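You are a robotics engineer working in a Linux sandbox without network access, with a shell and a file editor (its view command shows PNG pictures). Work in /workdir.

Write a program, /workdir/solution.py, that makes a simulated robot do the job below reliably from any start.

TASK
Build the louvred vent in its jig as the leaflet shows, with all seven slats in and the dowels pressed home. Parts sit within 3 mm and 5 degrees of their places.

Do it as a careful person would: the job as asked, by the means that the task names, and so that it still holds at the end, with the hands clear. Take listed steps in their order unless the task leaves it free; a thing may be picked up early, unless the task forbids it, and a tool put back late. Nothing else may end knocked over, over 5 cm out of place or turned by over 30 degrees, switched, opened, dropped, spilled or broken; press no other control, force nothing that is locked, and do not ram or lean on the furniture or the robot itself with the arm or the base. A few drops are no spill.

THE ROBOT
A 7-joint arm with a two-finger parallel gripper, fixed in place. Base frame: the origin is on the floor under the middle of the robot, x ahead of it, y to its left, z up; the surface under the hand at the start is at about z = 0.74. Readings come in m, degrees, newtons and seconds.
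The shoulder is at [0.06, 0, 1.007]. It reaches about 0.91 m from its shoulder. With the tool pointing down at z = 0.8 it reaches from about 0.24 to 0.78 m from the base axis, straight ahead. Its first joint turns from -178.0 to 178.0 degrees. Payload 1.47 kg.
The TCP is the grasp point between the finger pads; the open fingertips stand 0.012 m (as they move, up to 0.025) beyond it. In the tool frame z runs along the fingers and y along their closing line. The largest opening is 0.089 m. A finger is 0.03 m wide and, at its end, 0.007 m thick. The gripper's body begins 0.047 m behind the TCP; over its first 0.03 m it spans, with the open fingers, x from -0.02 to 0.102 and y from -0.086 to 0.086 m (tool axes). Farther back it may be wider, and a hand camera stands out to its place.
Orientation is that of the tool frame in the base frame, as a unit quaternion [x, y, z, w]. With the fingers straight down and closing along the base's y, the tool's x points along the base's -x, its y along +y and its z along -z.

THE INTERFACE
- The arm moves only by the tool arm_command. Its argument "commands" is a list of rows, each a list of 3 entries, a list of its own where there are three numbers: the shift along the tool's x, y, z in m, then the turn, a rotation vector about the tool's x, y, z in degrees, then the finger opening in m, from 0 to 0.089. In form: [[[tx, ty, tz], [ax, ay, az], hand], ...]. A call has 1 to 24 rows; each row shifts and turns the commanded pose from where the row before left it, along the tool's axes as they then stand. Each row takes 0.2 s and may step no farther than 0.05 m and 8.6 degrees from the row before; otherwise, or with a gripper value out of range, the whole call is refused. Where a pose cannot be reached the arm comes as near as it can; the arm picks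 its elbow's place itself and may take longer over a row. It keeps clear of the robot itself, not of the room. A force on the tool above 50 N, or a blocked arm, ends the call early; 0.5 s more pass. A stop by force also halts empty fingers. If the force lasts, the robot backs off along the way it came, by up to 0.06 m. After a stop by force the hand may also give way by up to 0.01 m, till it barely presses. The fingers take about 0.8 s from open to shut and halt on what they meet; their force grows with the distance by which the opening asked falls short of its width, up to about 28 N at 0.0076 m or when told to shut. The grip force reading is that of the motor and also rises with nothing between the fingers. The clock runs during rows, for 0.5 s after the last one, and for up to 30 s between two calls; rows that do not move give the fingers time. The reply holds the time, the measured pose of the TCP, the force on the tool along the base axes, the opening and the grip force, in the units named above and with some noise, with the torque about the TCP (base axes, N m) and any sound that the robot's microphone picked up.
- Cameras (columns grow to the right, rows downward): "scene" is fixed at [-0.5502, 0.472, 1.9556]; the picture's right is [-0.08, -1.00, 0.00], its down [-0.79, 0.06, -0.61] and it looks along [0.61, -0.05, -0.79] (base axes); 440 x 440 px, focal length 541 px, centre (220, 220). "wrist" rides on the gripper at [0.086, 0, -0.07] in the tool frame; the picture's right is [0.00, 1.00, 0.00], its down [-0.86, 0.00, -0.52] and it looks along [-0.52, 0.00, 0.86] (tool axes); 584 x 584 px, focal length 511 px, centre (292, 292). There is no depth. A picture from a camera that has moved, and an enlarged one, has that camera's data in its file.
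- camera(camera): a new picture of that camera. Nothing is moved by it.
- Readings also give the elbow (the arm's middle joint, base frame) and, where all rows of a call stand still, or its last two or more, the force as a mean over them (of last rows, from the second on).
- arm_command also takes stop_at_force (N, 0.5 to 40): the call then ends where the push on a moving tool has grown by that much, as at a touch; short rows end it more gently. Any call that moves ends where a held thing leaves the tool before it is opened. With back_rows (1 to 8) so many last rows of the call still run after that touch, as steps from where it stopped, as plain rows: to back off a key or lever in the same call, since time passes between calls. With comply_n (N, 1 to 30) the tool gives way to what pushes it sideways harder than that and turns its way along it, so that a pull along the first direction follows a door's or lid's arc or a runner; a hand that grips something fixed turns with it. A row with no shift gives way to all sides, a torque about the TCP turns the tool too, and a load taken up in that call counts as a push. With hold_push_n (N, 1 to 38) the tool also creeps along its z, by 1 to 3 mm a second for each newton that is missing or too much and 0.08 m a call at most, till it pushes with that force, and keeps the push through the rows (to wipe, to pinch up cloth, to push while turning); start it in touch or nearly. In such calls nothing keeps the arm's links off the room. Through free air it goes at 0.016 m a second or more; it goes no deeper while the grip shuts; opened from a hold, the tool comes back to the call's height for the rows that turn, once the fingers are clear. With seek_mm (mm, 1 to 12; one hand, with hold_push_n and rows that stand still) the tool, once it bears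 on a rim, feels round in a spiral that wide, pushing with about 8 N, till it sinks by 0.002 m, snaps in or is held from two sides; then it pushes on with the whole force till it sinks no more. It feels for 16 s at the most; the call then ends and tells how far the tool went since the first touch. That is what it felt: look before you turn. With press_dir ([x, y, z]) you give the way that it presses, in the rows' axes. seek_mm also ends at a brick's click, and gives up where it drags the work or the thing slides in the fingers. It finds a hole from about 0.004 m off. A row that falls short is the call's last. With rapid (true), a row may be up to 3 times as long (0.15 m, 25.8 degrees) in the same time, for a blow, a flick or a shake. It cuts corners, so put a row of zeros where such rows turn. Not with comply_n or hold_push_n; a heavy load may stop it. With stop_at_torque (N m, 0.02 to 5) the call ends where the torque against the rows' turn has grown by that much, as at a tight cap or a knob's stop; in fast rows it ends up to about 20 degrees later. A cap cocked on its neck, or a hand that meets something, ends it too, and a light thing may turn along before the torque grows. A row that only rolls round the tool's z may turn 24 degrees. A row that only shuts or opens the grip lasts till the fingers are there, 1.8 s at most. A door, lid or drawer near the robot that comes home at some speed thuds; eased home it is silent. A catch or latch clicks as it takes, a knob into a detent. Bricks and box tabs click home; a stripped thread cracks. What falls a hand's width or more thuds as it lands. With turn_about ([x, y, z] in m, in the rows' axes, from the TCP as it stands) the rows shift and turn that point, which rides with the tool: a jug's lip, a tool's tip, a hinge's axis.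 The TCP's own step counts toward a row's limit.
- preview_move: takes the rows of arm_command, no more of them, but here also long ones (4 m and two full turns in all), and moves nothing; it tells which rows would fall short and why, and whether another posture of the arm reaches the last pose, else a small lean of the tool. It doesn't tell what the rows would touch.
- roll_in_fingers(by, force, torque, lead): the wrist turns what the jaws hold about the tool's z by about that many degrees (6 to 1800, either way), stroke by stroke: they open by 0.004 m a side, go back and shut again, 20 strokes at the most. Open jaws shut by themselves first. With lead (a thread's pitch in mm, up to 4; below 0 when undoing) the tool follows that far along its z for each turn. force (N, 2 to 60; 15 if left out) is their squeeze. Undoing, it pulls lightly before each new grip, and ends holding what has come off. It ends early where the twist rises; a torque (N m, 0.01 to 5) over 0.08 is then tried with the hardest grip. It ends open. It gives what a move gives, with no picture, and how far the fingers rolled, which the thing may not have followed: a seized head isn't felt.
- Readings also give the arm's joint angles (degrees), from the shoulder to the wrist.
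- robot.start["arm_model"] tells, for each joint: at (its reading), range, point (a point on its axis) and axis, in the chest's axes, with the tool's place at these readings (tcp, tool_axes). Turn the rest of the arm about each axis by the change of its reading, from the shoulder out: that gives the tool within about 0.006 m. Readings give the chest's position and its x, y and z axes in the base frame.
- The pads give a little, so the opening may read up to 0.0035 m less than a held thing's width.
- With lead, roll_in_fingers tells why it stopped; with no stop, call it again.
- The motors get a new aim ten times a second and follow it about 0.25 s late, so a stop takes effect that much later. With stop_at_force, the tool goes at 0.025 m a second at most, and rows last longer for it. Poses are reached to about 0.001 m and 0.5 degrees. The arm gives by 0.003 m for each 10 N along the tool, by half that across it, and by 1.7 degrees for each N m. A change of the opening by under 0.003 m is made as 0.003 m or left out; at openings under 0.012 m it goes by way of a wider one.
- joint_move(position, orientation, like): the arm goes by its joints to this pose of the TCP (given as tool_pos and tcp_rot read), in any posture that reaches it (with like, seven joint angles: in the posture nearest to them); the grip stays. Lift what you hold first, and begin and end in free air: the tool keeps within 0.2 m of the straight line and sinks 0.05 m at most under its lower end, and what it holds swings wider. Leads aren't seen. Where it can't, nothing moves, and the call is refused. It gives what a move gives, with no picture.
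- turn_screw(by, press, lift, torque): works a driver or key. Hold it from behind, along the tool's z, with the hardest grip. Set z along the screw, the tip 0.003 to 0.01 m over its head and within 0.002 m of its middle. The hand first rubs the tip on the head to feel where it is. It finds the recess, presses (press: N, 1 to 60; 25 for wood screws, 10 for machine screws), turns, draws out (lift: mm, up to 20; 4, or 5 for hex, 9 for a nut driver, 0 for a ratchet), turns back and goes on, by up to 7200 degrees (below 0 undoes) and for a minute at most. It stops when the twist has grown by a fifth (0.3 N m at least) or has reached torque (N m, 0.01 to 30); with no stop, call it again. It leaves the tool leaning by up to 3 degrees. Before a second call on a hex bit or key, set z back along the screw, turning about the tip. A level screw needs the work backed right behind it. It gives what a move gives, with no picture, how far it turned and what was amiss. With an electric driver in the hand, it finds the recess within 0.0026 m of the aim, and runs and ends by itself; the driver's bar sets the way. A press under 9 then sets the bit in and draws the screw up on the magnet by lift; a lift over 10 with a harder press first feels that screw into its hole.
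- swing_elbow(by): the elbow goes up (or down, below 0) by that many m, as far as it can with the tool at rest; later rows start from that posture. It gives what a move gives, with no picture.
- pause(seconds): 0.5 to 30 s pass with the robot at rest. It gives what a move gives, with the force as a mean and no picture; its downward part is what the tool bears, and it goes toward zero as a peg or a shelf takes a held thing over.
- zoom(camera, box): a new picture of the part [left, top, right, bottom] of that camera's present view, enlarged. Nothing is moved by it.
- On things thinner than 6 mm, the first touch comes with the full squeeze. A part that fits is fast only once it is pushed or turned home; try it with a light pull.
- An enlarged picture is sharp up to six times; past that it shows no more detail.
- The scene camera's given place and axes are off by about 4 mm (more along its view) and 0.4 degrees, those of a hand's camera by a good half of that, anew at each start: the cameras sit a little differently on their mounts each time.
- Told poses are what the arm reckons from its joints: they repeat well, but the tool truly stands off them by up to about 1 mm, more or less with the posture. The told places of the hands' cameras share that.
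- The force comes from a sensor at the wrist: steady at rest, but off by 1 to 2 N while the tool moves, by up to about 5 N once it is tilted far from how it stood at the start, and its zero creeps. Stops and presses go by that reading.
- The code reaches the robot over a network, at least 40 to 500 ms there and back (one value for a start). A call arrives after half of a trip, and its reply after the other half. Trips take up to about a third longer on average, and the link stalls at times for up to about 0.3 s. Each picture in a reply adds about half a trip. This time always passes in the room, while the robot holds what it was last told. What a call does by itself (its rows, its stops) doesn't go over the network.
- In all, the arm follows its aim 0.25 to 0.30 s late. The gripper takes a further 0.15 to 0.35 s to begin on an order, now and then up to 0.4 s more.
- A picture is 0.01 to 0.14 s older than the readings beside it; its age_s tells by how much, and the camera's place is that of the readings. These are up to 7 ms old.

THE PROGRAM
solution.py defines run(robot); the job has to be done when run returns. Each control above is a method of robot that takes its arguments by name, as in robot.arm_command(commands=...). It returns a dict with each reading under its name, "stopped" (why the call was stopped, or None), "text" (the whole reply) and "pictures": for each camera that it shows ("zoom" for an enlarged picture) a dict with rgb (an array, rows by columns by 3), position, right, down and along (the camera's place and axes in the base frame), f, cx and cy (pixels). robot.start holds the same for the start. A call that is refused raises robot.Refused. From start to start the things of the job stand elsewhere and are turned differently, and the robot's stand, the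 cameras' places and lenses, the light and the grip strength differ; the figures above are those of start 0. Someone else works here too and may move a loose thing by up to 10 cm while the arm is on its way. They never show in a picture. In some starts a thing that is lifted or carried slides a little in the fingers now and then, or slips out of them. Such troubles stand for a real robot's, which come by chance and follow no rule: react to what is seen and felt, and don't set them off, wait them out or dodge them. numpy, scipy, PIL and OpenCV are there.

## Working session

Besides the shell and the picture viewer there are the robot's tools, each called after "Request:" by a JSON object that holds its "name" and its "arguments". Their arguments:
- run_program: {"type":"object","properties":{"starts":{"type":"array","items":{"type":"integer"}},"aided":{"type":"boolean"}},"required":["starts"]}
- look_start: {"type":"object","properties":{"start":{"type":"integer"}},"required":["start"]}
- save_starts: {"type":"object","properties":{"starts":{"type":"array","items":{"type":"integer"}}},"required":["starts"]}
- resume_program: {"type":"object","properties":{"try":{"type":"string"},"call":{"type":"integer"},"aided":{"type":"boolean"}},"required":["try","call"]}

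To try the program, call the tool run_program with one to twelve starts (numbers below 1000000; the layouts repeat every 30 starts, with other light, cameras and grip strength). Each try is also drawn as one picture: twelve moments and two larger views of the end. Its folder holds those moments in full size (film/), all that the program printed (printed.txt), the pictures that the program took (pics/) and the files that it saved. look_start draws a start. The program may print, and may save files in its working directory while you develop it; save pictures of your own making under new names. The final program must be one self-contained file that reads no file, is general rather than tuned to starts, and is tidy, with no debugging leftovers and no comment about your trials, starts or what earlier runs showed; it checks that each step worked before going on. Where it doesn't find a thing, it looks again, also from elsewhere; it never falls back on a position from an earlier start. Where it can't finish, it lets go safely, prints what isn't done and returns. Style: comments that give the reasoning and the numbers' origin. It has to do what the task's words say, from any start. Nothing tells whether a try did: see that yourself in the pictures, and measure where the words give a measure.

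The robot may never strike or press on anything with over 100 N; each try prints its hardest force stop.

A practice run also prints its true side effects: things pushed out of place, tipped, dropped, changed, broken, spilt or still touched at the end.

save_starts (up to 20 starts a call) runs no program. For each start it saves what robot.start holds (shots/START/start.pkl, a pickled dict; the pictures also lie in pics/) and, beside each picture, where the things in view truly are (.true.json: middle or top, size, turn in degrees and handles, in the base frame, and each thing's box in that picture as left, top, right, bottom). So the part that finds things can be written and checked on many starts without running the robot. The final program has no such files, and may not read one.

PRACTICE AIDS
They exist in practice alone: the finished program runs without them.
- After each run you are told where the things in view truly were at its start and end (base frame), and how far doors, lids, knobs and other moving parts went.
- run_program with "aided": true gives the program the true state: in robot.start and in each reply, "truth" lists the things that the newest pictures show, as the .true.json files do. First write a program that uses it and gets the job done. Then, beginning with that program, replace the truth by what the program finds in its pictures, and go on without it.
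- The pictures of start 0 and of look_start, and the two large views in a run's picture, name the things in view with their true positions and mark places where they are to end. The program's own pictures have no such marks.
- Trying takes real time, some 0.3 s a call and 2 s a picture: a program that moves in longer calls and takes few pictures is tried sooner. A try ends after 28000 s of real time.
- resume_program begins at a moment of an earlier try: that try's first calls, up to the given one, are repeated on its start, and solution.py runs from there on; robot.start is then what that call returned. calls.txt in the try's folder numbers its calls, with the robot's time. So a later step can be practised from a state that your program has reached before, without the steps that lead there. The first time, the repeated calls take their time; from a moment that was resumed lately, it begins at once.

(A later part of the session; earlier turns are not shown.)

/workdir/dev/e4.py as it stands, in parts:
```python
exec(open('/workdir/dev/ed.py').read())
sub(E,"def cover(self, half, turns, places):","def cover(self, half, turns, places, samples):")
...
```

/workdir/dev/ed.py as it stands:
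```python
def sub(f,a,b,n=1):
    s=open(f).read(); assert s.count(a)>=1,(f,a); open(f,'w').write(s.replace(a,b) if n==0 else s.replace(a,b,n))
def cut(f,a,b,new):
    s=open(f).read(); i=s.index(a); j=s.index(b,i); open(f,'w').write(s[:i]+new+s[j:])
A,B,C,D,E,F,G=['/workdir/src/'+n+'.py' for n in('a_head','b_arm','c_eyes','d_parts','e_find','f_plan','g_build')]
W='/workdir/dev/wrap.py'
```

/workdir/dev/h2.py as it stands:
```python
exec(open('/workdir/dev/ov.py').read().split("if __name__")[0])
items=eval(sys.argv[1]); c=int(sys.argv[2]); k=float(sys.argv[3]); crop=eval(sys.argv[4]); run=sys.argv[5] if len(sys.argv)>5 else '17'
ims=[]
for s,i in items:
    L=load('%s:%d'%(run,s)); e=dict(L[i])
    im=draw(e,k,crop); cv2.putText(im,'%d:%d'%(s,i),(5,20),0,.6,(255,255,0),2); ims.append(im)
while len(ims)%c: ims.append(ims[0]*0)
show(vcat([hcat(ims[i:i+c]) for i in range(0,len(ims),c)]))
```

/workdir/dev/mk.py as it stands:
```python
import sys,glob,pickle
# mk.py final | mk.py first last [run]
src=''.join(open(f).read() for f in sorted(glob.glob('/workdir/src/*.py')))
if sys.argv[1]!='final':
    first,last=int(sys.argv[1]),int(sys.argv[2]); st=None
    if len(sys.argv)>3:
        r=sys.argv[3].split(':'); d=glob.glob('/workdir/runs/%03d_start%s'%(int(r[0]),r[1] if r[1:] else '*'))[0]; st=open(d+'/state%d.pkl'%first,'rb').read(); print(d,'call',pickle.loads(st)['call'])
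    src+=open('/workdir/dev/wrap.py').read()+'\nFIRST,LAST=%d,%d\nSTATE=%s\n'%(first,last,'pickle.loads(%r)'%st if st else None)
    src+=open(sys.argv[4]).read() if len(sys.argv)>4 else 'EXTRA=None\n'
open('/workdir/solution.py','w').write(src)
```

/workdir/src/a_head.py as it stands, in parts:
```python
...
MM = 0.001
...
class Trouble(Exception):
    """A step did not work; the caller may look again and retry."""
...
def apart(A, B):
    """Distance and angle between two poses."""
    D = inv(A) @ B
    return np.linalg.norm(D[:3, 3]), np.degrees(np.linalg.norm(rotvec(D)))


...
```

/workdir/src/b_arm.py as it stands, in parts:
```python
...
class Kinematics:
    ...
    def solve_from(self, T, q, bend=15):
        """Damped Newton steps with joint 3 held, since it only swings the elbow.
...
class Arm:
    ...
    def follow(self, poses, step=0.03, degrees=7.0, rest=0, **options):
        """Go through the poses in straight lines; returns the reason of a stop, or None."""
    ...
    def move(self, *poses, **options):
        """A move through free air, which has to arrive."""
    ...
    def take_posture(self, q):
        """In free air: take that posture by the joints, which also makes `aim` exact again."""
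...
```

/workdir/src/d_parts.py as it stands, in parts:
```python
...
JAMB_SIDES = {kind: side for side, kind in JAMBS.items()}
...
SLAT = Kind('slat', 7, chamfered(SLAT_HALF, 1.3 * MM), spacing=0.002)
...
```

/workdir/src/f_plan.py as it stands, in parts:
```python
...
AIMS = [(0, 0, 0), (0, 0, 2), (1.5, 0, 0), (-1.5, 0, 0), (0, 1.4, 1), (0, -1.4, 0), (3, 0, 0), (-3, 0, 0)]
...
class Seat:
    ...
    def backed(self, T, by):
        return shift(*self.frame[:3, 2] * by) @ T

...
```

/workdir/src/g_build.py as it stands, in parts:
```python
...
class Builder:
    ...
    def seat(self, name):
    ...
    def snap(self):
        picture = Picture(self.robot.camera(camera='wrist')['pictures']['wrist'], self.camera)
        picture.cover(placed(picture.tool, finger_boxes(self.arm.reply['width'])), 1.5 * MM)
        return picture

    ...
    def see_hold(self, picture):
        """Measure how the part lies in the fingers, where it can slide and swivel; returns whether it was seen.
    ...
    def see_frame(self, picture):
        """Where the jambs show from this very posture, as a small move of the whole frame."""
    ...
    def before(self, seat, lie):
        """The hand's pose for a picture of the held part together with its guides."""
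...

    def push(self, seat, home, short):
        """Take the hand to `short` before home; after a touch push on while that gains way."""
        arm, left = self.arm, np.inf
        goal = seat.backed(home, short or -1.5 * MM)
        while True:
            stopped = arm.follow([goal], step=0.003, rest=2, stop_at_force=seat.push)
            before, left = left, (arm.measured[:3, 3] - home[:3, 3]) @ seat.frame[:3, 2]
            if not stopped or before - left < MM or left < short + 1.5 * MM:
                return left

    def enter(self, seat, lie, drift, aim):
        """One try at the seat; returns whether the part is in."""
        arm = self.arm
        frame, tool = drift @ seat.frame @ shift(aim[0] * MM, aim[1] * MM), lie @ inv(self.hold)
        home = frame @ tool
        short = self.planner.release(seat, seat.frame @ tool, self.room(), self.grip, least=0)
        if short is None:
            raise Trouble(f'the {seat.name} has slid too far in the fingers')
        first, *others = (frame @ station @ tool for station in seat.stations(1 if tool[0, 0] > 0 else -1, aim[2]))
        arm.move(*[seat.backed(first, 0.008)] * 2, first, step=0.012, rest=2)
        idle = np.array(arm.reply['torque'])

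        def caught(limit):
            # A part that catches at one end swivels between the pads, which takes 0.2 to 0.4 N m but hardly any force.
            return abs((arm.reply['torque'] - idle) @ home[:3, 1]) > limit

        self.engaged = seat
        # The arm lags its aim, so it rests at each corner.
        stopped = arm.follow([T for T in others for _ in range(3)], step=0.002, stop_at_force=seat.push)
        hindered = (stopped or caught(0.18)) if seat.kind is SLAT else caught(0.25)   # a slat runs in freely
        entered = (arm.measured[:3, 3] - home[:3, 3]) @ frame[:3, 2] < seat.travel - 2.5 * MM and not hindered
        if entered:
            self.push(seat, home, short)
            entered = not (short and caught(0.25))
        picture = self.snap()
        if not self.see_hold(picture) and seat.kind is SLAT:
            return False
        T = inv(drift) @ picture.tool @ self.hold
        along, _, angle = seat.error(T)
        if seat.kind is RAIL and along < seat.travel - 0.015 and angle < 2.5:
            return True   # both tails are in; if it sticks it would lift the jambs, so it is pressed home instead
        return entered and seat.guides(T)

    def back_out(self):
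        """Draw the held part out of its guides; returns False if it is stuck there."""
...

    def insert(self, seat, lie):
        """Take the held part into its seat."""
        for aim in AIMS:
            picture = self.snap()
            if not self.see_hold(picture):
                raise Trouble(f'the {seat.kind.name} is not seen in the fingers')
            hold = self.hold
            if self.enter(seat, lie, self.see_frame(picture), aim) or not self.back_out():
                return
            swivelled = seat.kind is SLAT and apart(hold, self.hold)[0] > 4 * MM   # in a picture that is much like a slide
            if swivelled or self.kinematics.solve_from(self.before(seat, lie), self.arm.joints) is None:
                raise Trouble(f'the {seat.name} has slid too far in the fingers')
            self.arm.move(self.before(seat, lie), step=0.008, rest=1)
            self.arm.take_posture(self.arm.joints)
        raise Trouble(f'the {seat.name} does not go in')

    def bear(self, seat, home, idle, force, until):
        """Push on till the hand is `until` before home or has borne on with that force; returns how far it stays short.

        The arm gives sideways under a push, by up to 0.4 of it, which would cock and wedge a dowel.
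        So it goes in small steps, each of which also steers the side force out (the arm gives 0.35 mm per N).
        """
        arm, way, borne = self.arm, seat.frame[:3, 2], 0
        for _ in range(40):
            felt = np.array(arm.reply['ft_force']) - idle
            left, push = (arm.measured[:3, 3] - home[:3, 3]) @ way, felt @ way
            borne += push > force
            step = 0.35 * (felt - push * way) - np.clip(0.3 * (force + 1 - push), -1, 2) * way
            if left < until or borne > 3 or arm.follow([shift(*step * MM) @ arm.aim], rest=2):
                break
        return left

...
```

```bash
cd /workdir && cat > /tmp/e1.py <<'E'
exec(open('/workdir/dev/ed.py').read())
cut(G,"    def push(self, seat, home, short):","    def enter(","")
sub(G,"""        idle = np.array(arm.reply['torque'])

        def caught(limit):
            # A part that catches at one end swivels between the pads, which takes 0.2 to 0.4 N m but hardly any force.
            return abs((arm.reply['torque'] - idle) @ home[:3, 1]) > limit
""","""        idle = np.array([arm.reply['ft_force'], arm.reply['torque']])

        def caught(force, torque):
            # A part that catches at one end swivels between the pads, which takes 0.2 to 0.4 N m but hardly any force.
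            felt = [arm.reply['ft_force'], arm.reply['torque']] - idle
            return np.linalg.norm(felt[0]) > force or abs(felt[1] @ home[:3, 1]) > torque
""")
sub(G,"""        hindered = (stopped or caught(0.18)) if seat.kind is SLAT else caught(0.25)   # a slat runs in freely
""","""        # Sliding on its guides takes a jamb up to 10 N and any other part up to 4.5 N.
        hindered = (stopped or caught(5.5, 0.18)) if seat.kind is SLAT else caught(12 if seat.kind in JAMB_SIDES else 5, 0.25)
""")
sub(G,"""            self.push(seat, home, short)
            entered = not (short and caught(0.25))
""","""            for _ in range(2):   # a first stop may be a mere touch
                if not arm.follow([seat.backed(home, short or -1.5 * MM)], step=0.003, rest=2, stop_at_force=seat.push):
                    break
            entered = not (short and caught(7, 0.25))
""")
cut(G,"    def insert(self, seat, lie):","    def bear(",'''    def insert(self, seat, lie):
        """Take the held part into its seat."""
        first_hold = None
        for aim in AIMS:
            picture = self.snap()
            if not self.see_hold(picture):
                raise Trouble(f'the {seat.kind.name} is not seen in the fingers')
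            first_hold = self.hold if first_hold is None else first_hold
            if self.enter(seat, lie, self.see_frame(picture), aim) or not self.back_out():
                return
            # A part that has swivelled is not measured well enough; a slat's swivel shows much like a slide.
            slide, swivel = apart(first_hold, self.hold)
            if (swivel > 8 or seat.kind is SLAT and slide > 4 * MM
                    or self.kinematics.solve_from(self.before(seat, lie), self.arm.joints) is None):
                raise Trouble(f'the {seat.name} has slid too far in the fingers')
            self.arm.move(self.before(seat, lie), step=0.008, rest=1)
            self.arm.take_posture(self.arm.joints)
        raise Trouble(f'the {seat.name} does not go in')

''')
E
python /tmp/e1.py && sed -n '/def enter/,/def back_out/p' src/g_build.py; grep -n "stopped" runs/035_start6*/log.txt | grep -v "as much" | head
```

```text
    def enter(self, seat, lie, drift, aim):
        """One try at the seat; returns whether the part is in."""
        arm = self.arm
        frame, tool = drift @ seat.frame @ shift(aim[0] * MM, aim[1] * MM), lie @ inv(self.hold)
        home = frame @ tool
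        short = self.planner.release(seat, seat.frame @ tool, self.room(), self.grip, least=0)
        if short is None:
            raise Trouble(f'the {seat.name} has slid too far in the fingers')
        first, *others = (frame @ station @ tool for station in seat.stations(1 if tool[0, 0] > 0 else -1, aim[2]))
        arm.move(*[seat.backed(first, 0.008)] * 2, first, step=0.012, rest=2)
        idle = np.array([arm.reply['ft_force'], arm.reply['torque']])

        def caught(force, torque):
            # A part that catches at one end swivels between the pads, which takes 0.2 to 0.4 N m but hardly any force.
            felt = [arm.reply['ft_force'], arm.reply['torque']] - idle
            return np.linalg.norm(felt[0]) > force or abs(felt[1] @ home[:3, 1]) > torque

        self.engaged = seat
        # The arm lags its aim, so it rests at each corner.
        stopped = arm.follow([T for T in others for _ in range(3)], step=0.002, stop_at_force=seat.push)
        # Sliding on its guides takes a jamb up to 10 N and any other part up to 4.5 N.
        hindered = (stopped or caught(5.5, 0.18)) if seat.kind is SLAT else caught(12 if seat.kind in JAMB_SIDES else 5, 0.25)
        entered = (arm.measured[:3, 3] - home[:3, 3]) @ frame[:3, 2] < seat.travel - 2.5 * MM and not hindered
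        if entered:
            for _ in range(2):   # a first stop may be a mere touch
                if not arm.follow([seat.backed(home, short or -1.5 * MM)], step=0.003, rest=2, stop_at_force=seat.push):
                    break
            entered = not (short and caught(7, 0.25))
        picture = self.snap()
        if not self.see_hold(picture) and seat.kind is SLAT:
            return False
        T = inv(drift) @ picture.tool @ self.hold
        along, _, angle = seat.error(T)
        if seat.kind is RAIL and along < seat.travel - 0.015 and angle < 2.5:
            return True   # both tails are in; if it sticks it would lift the jambs, so it is pressed home instead
        return entered and seat.guides(T)

    def back_out(self):
runs/035_start69/log.txt:404:    call 544 t 1065.5 F [0.1, -0.4, -0.8] M [0.07, -0.02, 0.02] w 0.0 stopped in row 1: the held thing left the tool; the commanded pose is 
runs/035_start69/log.txt:405:    TEXT 544 [89.1, 64.8, 9.0, 48.2, -22.0, 58.1, 54.5] ]] | stopped in row 1: the held thing left the tool; the commanded pose is now the measured one
runs/035_start69/log.txt:446:    call 593 t 1168.0 F [0.2, -0.5, -0.7] M [0.08, -0.04, 0.04] w 0.0 stopped in row 5: the held thing left the tool; the commanded pose is 
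runs/035_start69/log.txt:447:    TEXT 593 [100.4, 66.6, 4.7, 48.8, -37.6, 54.0, -101.3] ]] | stopped in row 5: the held thing left the tool; the commanded pose is now the measured one
runs/035_start69/log.txt:468:    call 628 t 1239.0 F [0.1, -0.4, -0.8] M [0.06, -0.06, 0.02] w 0.0 stopped in row 8: the held thing left the tool; the commanded pose is 
runs/035_start69/log.txt:469:    TEXT 628 [97.5, 51.3, -2.6, 64.8, -30.8, 51.8, 76.6] .0, 1.0]] | heard: thud | stopped in row 8: the held thing left the tool; the commanded pose is now the measured one
```

```bash
cd /workdir && grep -n "Trouble\|STEP\|FALLEN\|see_part\|leftovers\|stage\|picked\|set down" runs/035_start73/log.txt | cut -c1-170 | head -60
```

```text
22:STEP 0 left jamb call 28 t 63.3 real 73
24:    close see_part pic 12 [0.24 0.19 0.   0.   0.   0.07]
27:  picked left jamb grip [  0.     0.    19.94 180.     0.     0.  ] cost 0.0 w 0.0239
43:STEP 1 right jamb call 45 t 111.2 real 128
45:    close see_part pic 16 [0.01 0.44 0.   0.   0.   0.06]
48:  picked right jamb grip [  0.     0.    19.94 180.     0.     0.  ] cost 0.0 w 0.0239
67:STEP 2 near rail call 63 t 156.9 real 183
69:    close see_part pic 20 [1.12 0.24 0.   0.   0.   0.65]
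72:  picked end rail grip [ -1.67   0.    23.15 178.46   0.    23.49] cost 0.0 w 0.0179
75:Trouble: the part slipped out of the fingers.
98:    leftovers 7 pics cover 1.76 (array([430.7, 157.9, 763. , 149.8]), array([-0.13,  0.98, -0.18]))
105:    leftovers 11 pics cover 17.06 (array([427. , 156.5, 749.7, 149.7]), array([ 0.  , -1.  , -0.01]))
108:FALLEN end rail [(array([426.2, 156.9, 749.5, 149.4]), array([ 0., -1.,  0.]))]
110:STEP 2 near rail call 114 t 283.3 real 295
111:  stage axis 2 onward False 188
113:    close see_part pic 35 [-0.77  0.21  0.    0.    0.   -0.1 ]
116:  picked end rail grip [ -5.94 -21.15   0.   -84.92  35.18 -35.18] cost 1.5 w 0.046
121:  set down [414.7 188.3 817.1  75.1]
122:  stage axis 0 open True 76
124:    close see_part pic 37 [ 0.   -0.7  -0.65  0.46 -0.01  0.17]
127:  picked end rail grip [ -3.9    0.    24.25 173.87   0.    46.59] cost 1.0 w 0.0179
134:  set down [130.2 527.3 763.5  15.1]
135:  stage axis 2 onward True 188
138:    close see_part pic 39 None
139:    close see_part pic 39 [-0.    0.12  0.    0.    0.    0.03]
140:Trouble: the end rail is not where it was.
169:    leftovers 8 pics cover 2.65 (array([403.7, 374.8, 773.9,  45. ]), array([ 0.03, -0.14,  0.99]))
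174:    leftovers 12 pics cover 7.96 (array([ 402.8,  374.2,  776.4, -134.5]), array([-0.01,  0.11,  0.99]))
181:FALLEN right jamb [(array([403.1, 375.7, 776.4,  45.1]), array([ 0.  , -0.11,  0.99]))]
183:STEP 1 right jamb call 198 t 488.0 real 509
185:    close see_part pic 56 [ 0.44  0.1   0.6  -0.07 -0.3   0.01]
188:  picked right jamb grip [  0.     0.    19.94 180.     0.     0.  ] cost 0.0 w 0.0239
194:  set down [697.5 132.7 763.5  45.1]
195:  stage axis 2 onward True 174
197:    close see_part pic 58 [-0.92  0.74  0.    0.    0.    0.06]
200:  picked right jamb grip [  0.     0.    19.94 180.     0.     0.  ] cost 0.0 w 0.0239
219:STEP 2 near rail call 230 t 573.9 real 590
221:    close see_part pic 62 None
222:Trouble: the end rail is not where it was.
246:    leftovers 8 pics cover 1.22 (array([370.1, 268.4, 760.8,  43.7]), array([-0.06,  0.98,  0.19]))
251:    leftovers 12 pics cover 16.93 (array([369.2, 266.1, 762.3,  44. ]), array([ 0.01,  0.78, -0.62]))
254:FALLEN end rail [(array([ 369.4,  266.7,  761. , -136.2]), array([0.  , 0.79, 0.61]))]
256:STEP 2 near rail call 272 t 671.0 real 682
257:  stage axis 2 onward False 188
259:    close see_part pic 78 [0.95 0.46 1.14 0.08 0.06 0.  ]
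262:  picked end rail grip [   5.94   28.15   -0.    -41.77 -100.84  100.84] cost 2.0 w 0.046
269:  set down [ 384.6  217.1  817.1 -104.9]
270:  stage axis 0 open True 76
272:    close see_part pic 80 [-0.   -0.74 -0.77  0.58  0.01  0.14]
275:  picked end rail grip [   3.9    -0.     24.25   -0.   -150.     -0.  ] cost 1.0 w 0.0179
280:  set down [ 215.   612.4  763.5 -164.9]
281:  stage axis 2 onward True 188
284:    close see_part pic 82 [0.64 1.71 0.   0.   0.   0.05]
288:  picked end rail grip [ -1.67   0.    23.15 178.46   0.    23.49] cost 0.0 w 0.0179
306:STEP 3 far rail call 327 t 819.0 real 821
309:    close see_part pic 86 [ 0.19 -0.24  0.    0.    0.    0.23]
312:  picked end rail grip [   1.67   -0.     23.15   -0.   -165.     -0.  ] cost 0.0 w 0.0179
332:STEP 4 slat 1 call 348 t 865.6 real 866
334:    close see_part pic 90 [-0.79  0.21  0.    0.    0.    0.21]
338:  picked slat grip [ -2.59   0.    38.28 176.39   0.    35.89] cost 0.46 w 0.0071
```

```bash
cd /workdir && sed -n 111,222p runs/035_start73/log.txt | cut -c1-260 | grep -v "^    at \|^    fit find" | head -100
```

```text
  stage axis 2 onward False 188
    close see_part pic 35 [-0.77  0.21  0.    0.    0.   -0.1 ]
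    call 120 t 306.1 F [-0.1, 0.0, 0.1] M [-0.01, -0.02, -0.01] w 0.0557 
    call 122 t 310.2 F [-0.3, -0.1, -0.1] M [-0.02, -0.06, -0.02] w 0.046 
  picked end rail grip [ -5.94 -21.15   0.   -84.92  35.18 -35.18] cost 1.5 w 0.046
    grain 0.76 [ 0.33 -0.69  0.68]
    hold pic 36 True [ 0.56  0.51  0.2  -0.04]
    call 126 t 323.1 F [-0.6, -0.2, -0.6] M [0.02, -0.14, 0.06] w 0.046 stopped in row 21: the force on the tool changed by as much as was ask
  set down [414.7 188.3 817.1  75.1]
  stage axis 0 open True 76
    close see_part pic 37 [ 0.   -0.7  -0.65  0.46 -0.01  0.17]
    call 135 t 348.5 F [0.2, -0.4, -0.3] M [0.06, 0.01, 0.04] w 0.0281 
    call 137 t 352.3 F [0.1, -0.5, -0.1] M [0.01, 0.02, 0.03] w 0.0179 
  picked end rail grip [ -3.9    0.    24.25 173.87   0.    46.59] cost 1.0 w 0.0179
    grain 0.55 [ -7.68 -27.63  -6.87]
    close see_hold pic 38 None
    close see_hold pic 38 None
    hold pic 38 False [ 0. -0. -0.  0.]
    call 142 t 367.2 F [-0.3, 0.1, -0.7] M [0.03, -0.05, 0.0] w 0.0179 stopped in row 17: the force on the tool changed by as much as was ask
  set down [130.2 527.3 763.5  15.1]
  stage axis 2 onward True 188
    SWING 8 [ 22.  50.  70. 102. -36.  67. -93.] [  77.   24.    0.  104.   15.   60. -127.] [  77.   24.    0.  104.   15.   60. -126.]
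    close see_part pic 39 None
    close see_part pic 39 [-0.    0.12  0.    0.    0.    0.03]
Trouble: the end rail is not where it was.
  recover call 155 w 0.0888 [ 131.5  527.4  852.  -164.8] [  77.   24.    0.  104.   15.   60. -126.]
    call 159 t 397.2 F [-0.3, 0.1, -0.1] M [-0.02, -0.03, 0.0] w 0.0888 
    fit look_into_jig pic 41 d [-0.19  0.19  0.    0.    0.   -0.03] share 0.71 n 194
    fit look_into_jig pic 41 d [0.21 2.47 0.   0.   0.   0.06] share 0.48 n 109
  frame [('left jamb', array([-0.1, 82. , 23. , -0. ])), ('right jamb', array([  0.3, -79.2,  23. ,   0.1]))]
    fit see_seated pic 41 d [-0.13  0.08  0.03  0.    0.   -0.02] share 0.78 n 269
  checked, left 0.0
    call 164 t 410.8 F [-0.1, 0.2, -0.7] M [-0.05, -0.03, 0.0] w 0.0888 
    fit look_into_jig pic 42 d [ 0.16 -0.07  0.    0.    0.    0.  ] share 0.89 n 202
    fit look_into_jig pic 42 d [ 0.25  1.56  0.    0.    0.   -0.03] share 0.52 n 142
  frame [('left jamb', array([ 0. , 81.9, 23. , -0. ])), ('right jamb', array([  0.5, -77.6,  23. ,   0. ]))]
    fit see_seated pic 42 d [ 0.01 -0.09 -0.01  0.    0.   -0.02] share 0.22 n 75
    fit look_into_jig pic 43 d [-0.25  0.13  0.    0.    0.   -0.04] share 0.71 n 192
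    fit look_into_jig pic 43 d [-0.15 -0.99  0.    0.    0.   -0.11] share 0.55 n 125
  frame [('left jamb', array([-0.2, 82.1, 23. , -0.1])), ('right jamb', array([  0.4, -78.6,  23. ,  -0.1]))]
    fit see_seated pic 43 d [ 0.04  0.12 -0.1   0.    0.   -0.07] share 0.31 n 98
TAKE stock pic 44 ['right jamb']
    leftovers 8 pics cover 2.65 (array([403.7, 374.8, 773.9,  45. ]), array([ 0.03, -0.14,  0.99]))
    leftovers 12 pics cover 7.96 (array([ 402.8,  374.2,  776.4, -134.5]), array([-0.01,  0.11,  0.99]))
    fit right_way_up pic 44 d [0. 0. 0. 0. 0. 0.] share 0.02 n 24
    fit right_way_up pic 44 d [0.08 0.   0.   0.   0.   0.  ] share 0.51 n 441
    fit right_way_up pic 44 d [0.02 0.   0.   0.   0.   0.  ] share 0.09 n 25
    fit right_way_up pic 44 d [ 0.05 -0.    0.    0.    0.    0.  ] share 0.06 n 25
FALLEN right jamb [(array([403.1, 375.7, 776.4,  45.1]), array([ 0.  , -0.11,  0.99]))]
STOCK [('cover strip', 144, 812, 748, -142), ('cover strip', 116, 661, 748, 46), ('end rail', 176, 540, 764, -165), ('dowel block', 643, 170, 750, 45), ('slat', 608, 344, 774, 137), ('slat', 564, 299, 774, 137), ('slat', 521, 255, 774, 137), ('slat', 584, 324,
STEP 1 right jamb call 198 t 488.0 real 509
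    close see_part pic 56 [ 0.44  0.1   0.6  -0.07 -0.3   0.01]
    call 203 t 509.1 F [-0.4, 0.0, -0.3] M [-0.02, -0.06, 0.0] w 0.034 
    call 205 t 512.8 F [-0.8, 0.3, -1.1] M [-0.06, -0.12, 0.0] w 0.0239 
  picked right jamb grip [  0.     0.    19.94 180.     0.     0.  ] cost 0.0 w 0.0239
    grain 0.86 [ 0.16 -0.18  0.09]
    close see_hold pic 57 None
    hold pic 57 True [ 0.16 -0.   -0.18  0.09]
    call 210 t 528.1 F [-1.0, 0.5, -0.6] M [-0.03, -0.22, 0.0] w 0.0239 stopped in row 21: the force on the tool changed by as much as was ask
  set down [697.5 132.7 763.5  45.1]
  stage axis 2 onward True 174
    close see_part pic 58 [-0.92  0.74  0.    0.    0.    0.06]
    call 217 t 542.1 F [-0.8, 0.0, -0.1] M [-0.03, -0.13, 0.0] w 0.034 
    call 219 t 545.9 F [-0.6, 0.2, -1.3] M [-0.04, -0.07, 0.0] w 0.0239 
  picked right jamb grip [  0.     0.    19.94 180.     0.     0.  ] cost 0.0 w 0.0239
    grain 0.83 [ 0.52  0.19 -0.42]
    close see_hold pic 59 None
    hold pic 59 True [ 0.52  0.    0.19 -0.42]
    call 223 t 557.2 F [-0.9, 0.6, -1.3] M [-0.1, -0.13, 0.0] w 0.0239 
    call 224 t 562.0 F [1.6, 2.4, -0.4] M [-0.08, -0.03, -0.04] w 0.0239 
    call 225 t 563.8 F [0.9, -0.8, 2.3] M [0.09, -0.29, -0.03] w 0.0239 
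    grain 0.92 [-0.04  0.02 -0.11]
    close see_hold pic 60 None
    hold pic 60 True [-0.04 -0.    0.02 -0.11]
    seat error -0.0 0.5 0.5
  entered True aim (0, 0, 0) drift [0. 0. 0. 0.]
    fit look_into_jig pic 61 d [ 0.2  -0.3   0.    0.    0.    0.06] share 0.94 n 217
    fit look_into_jig pic 61 d [-0.4   0.3   0.    0.    0.    0.02] share 0.76 n 207
  frame [('left jamb', array([-0. , 81.8, 23. ,  0. ])), ('right jamb', array([ -0.4, -81.7,  23. ,   0. ]))]
    fit see_seated pic 61 d [-0.36  0.37 -0.16  0.    0.    0.02] share 0.81 n 279
  checked, left -0.2
STEP 2 near rail call 230 t 573.9 real 590
    close see_part pic 62 None
Trouble: the end rail is not where it was.
```

```bash
cd /workdir && python dev/h2.py '[(73,37),(73,38),(73,39),(73,40),(73,41),(73,62)]' 3 0.8 None 35 && echo ok
```

```text
ok
```

View /workdir/pics/v.png

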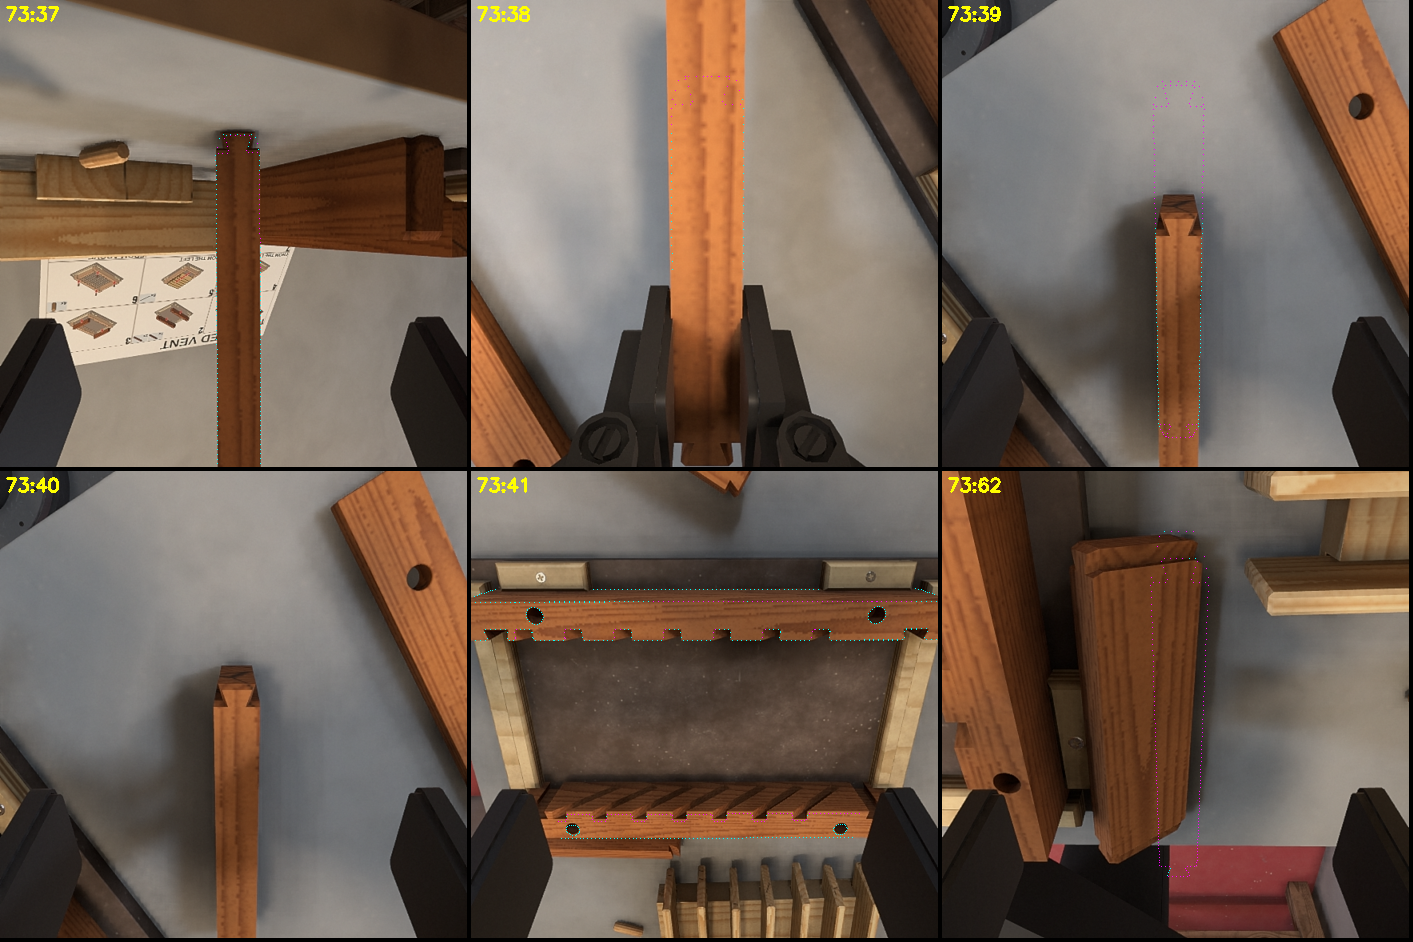

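```bash
cd /workdir && python dev/mk.py 0 17 && python -m py_compile solution.py
```

```text
(no output)
```

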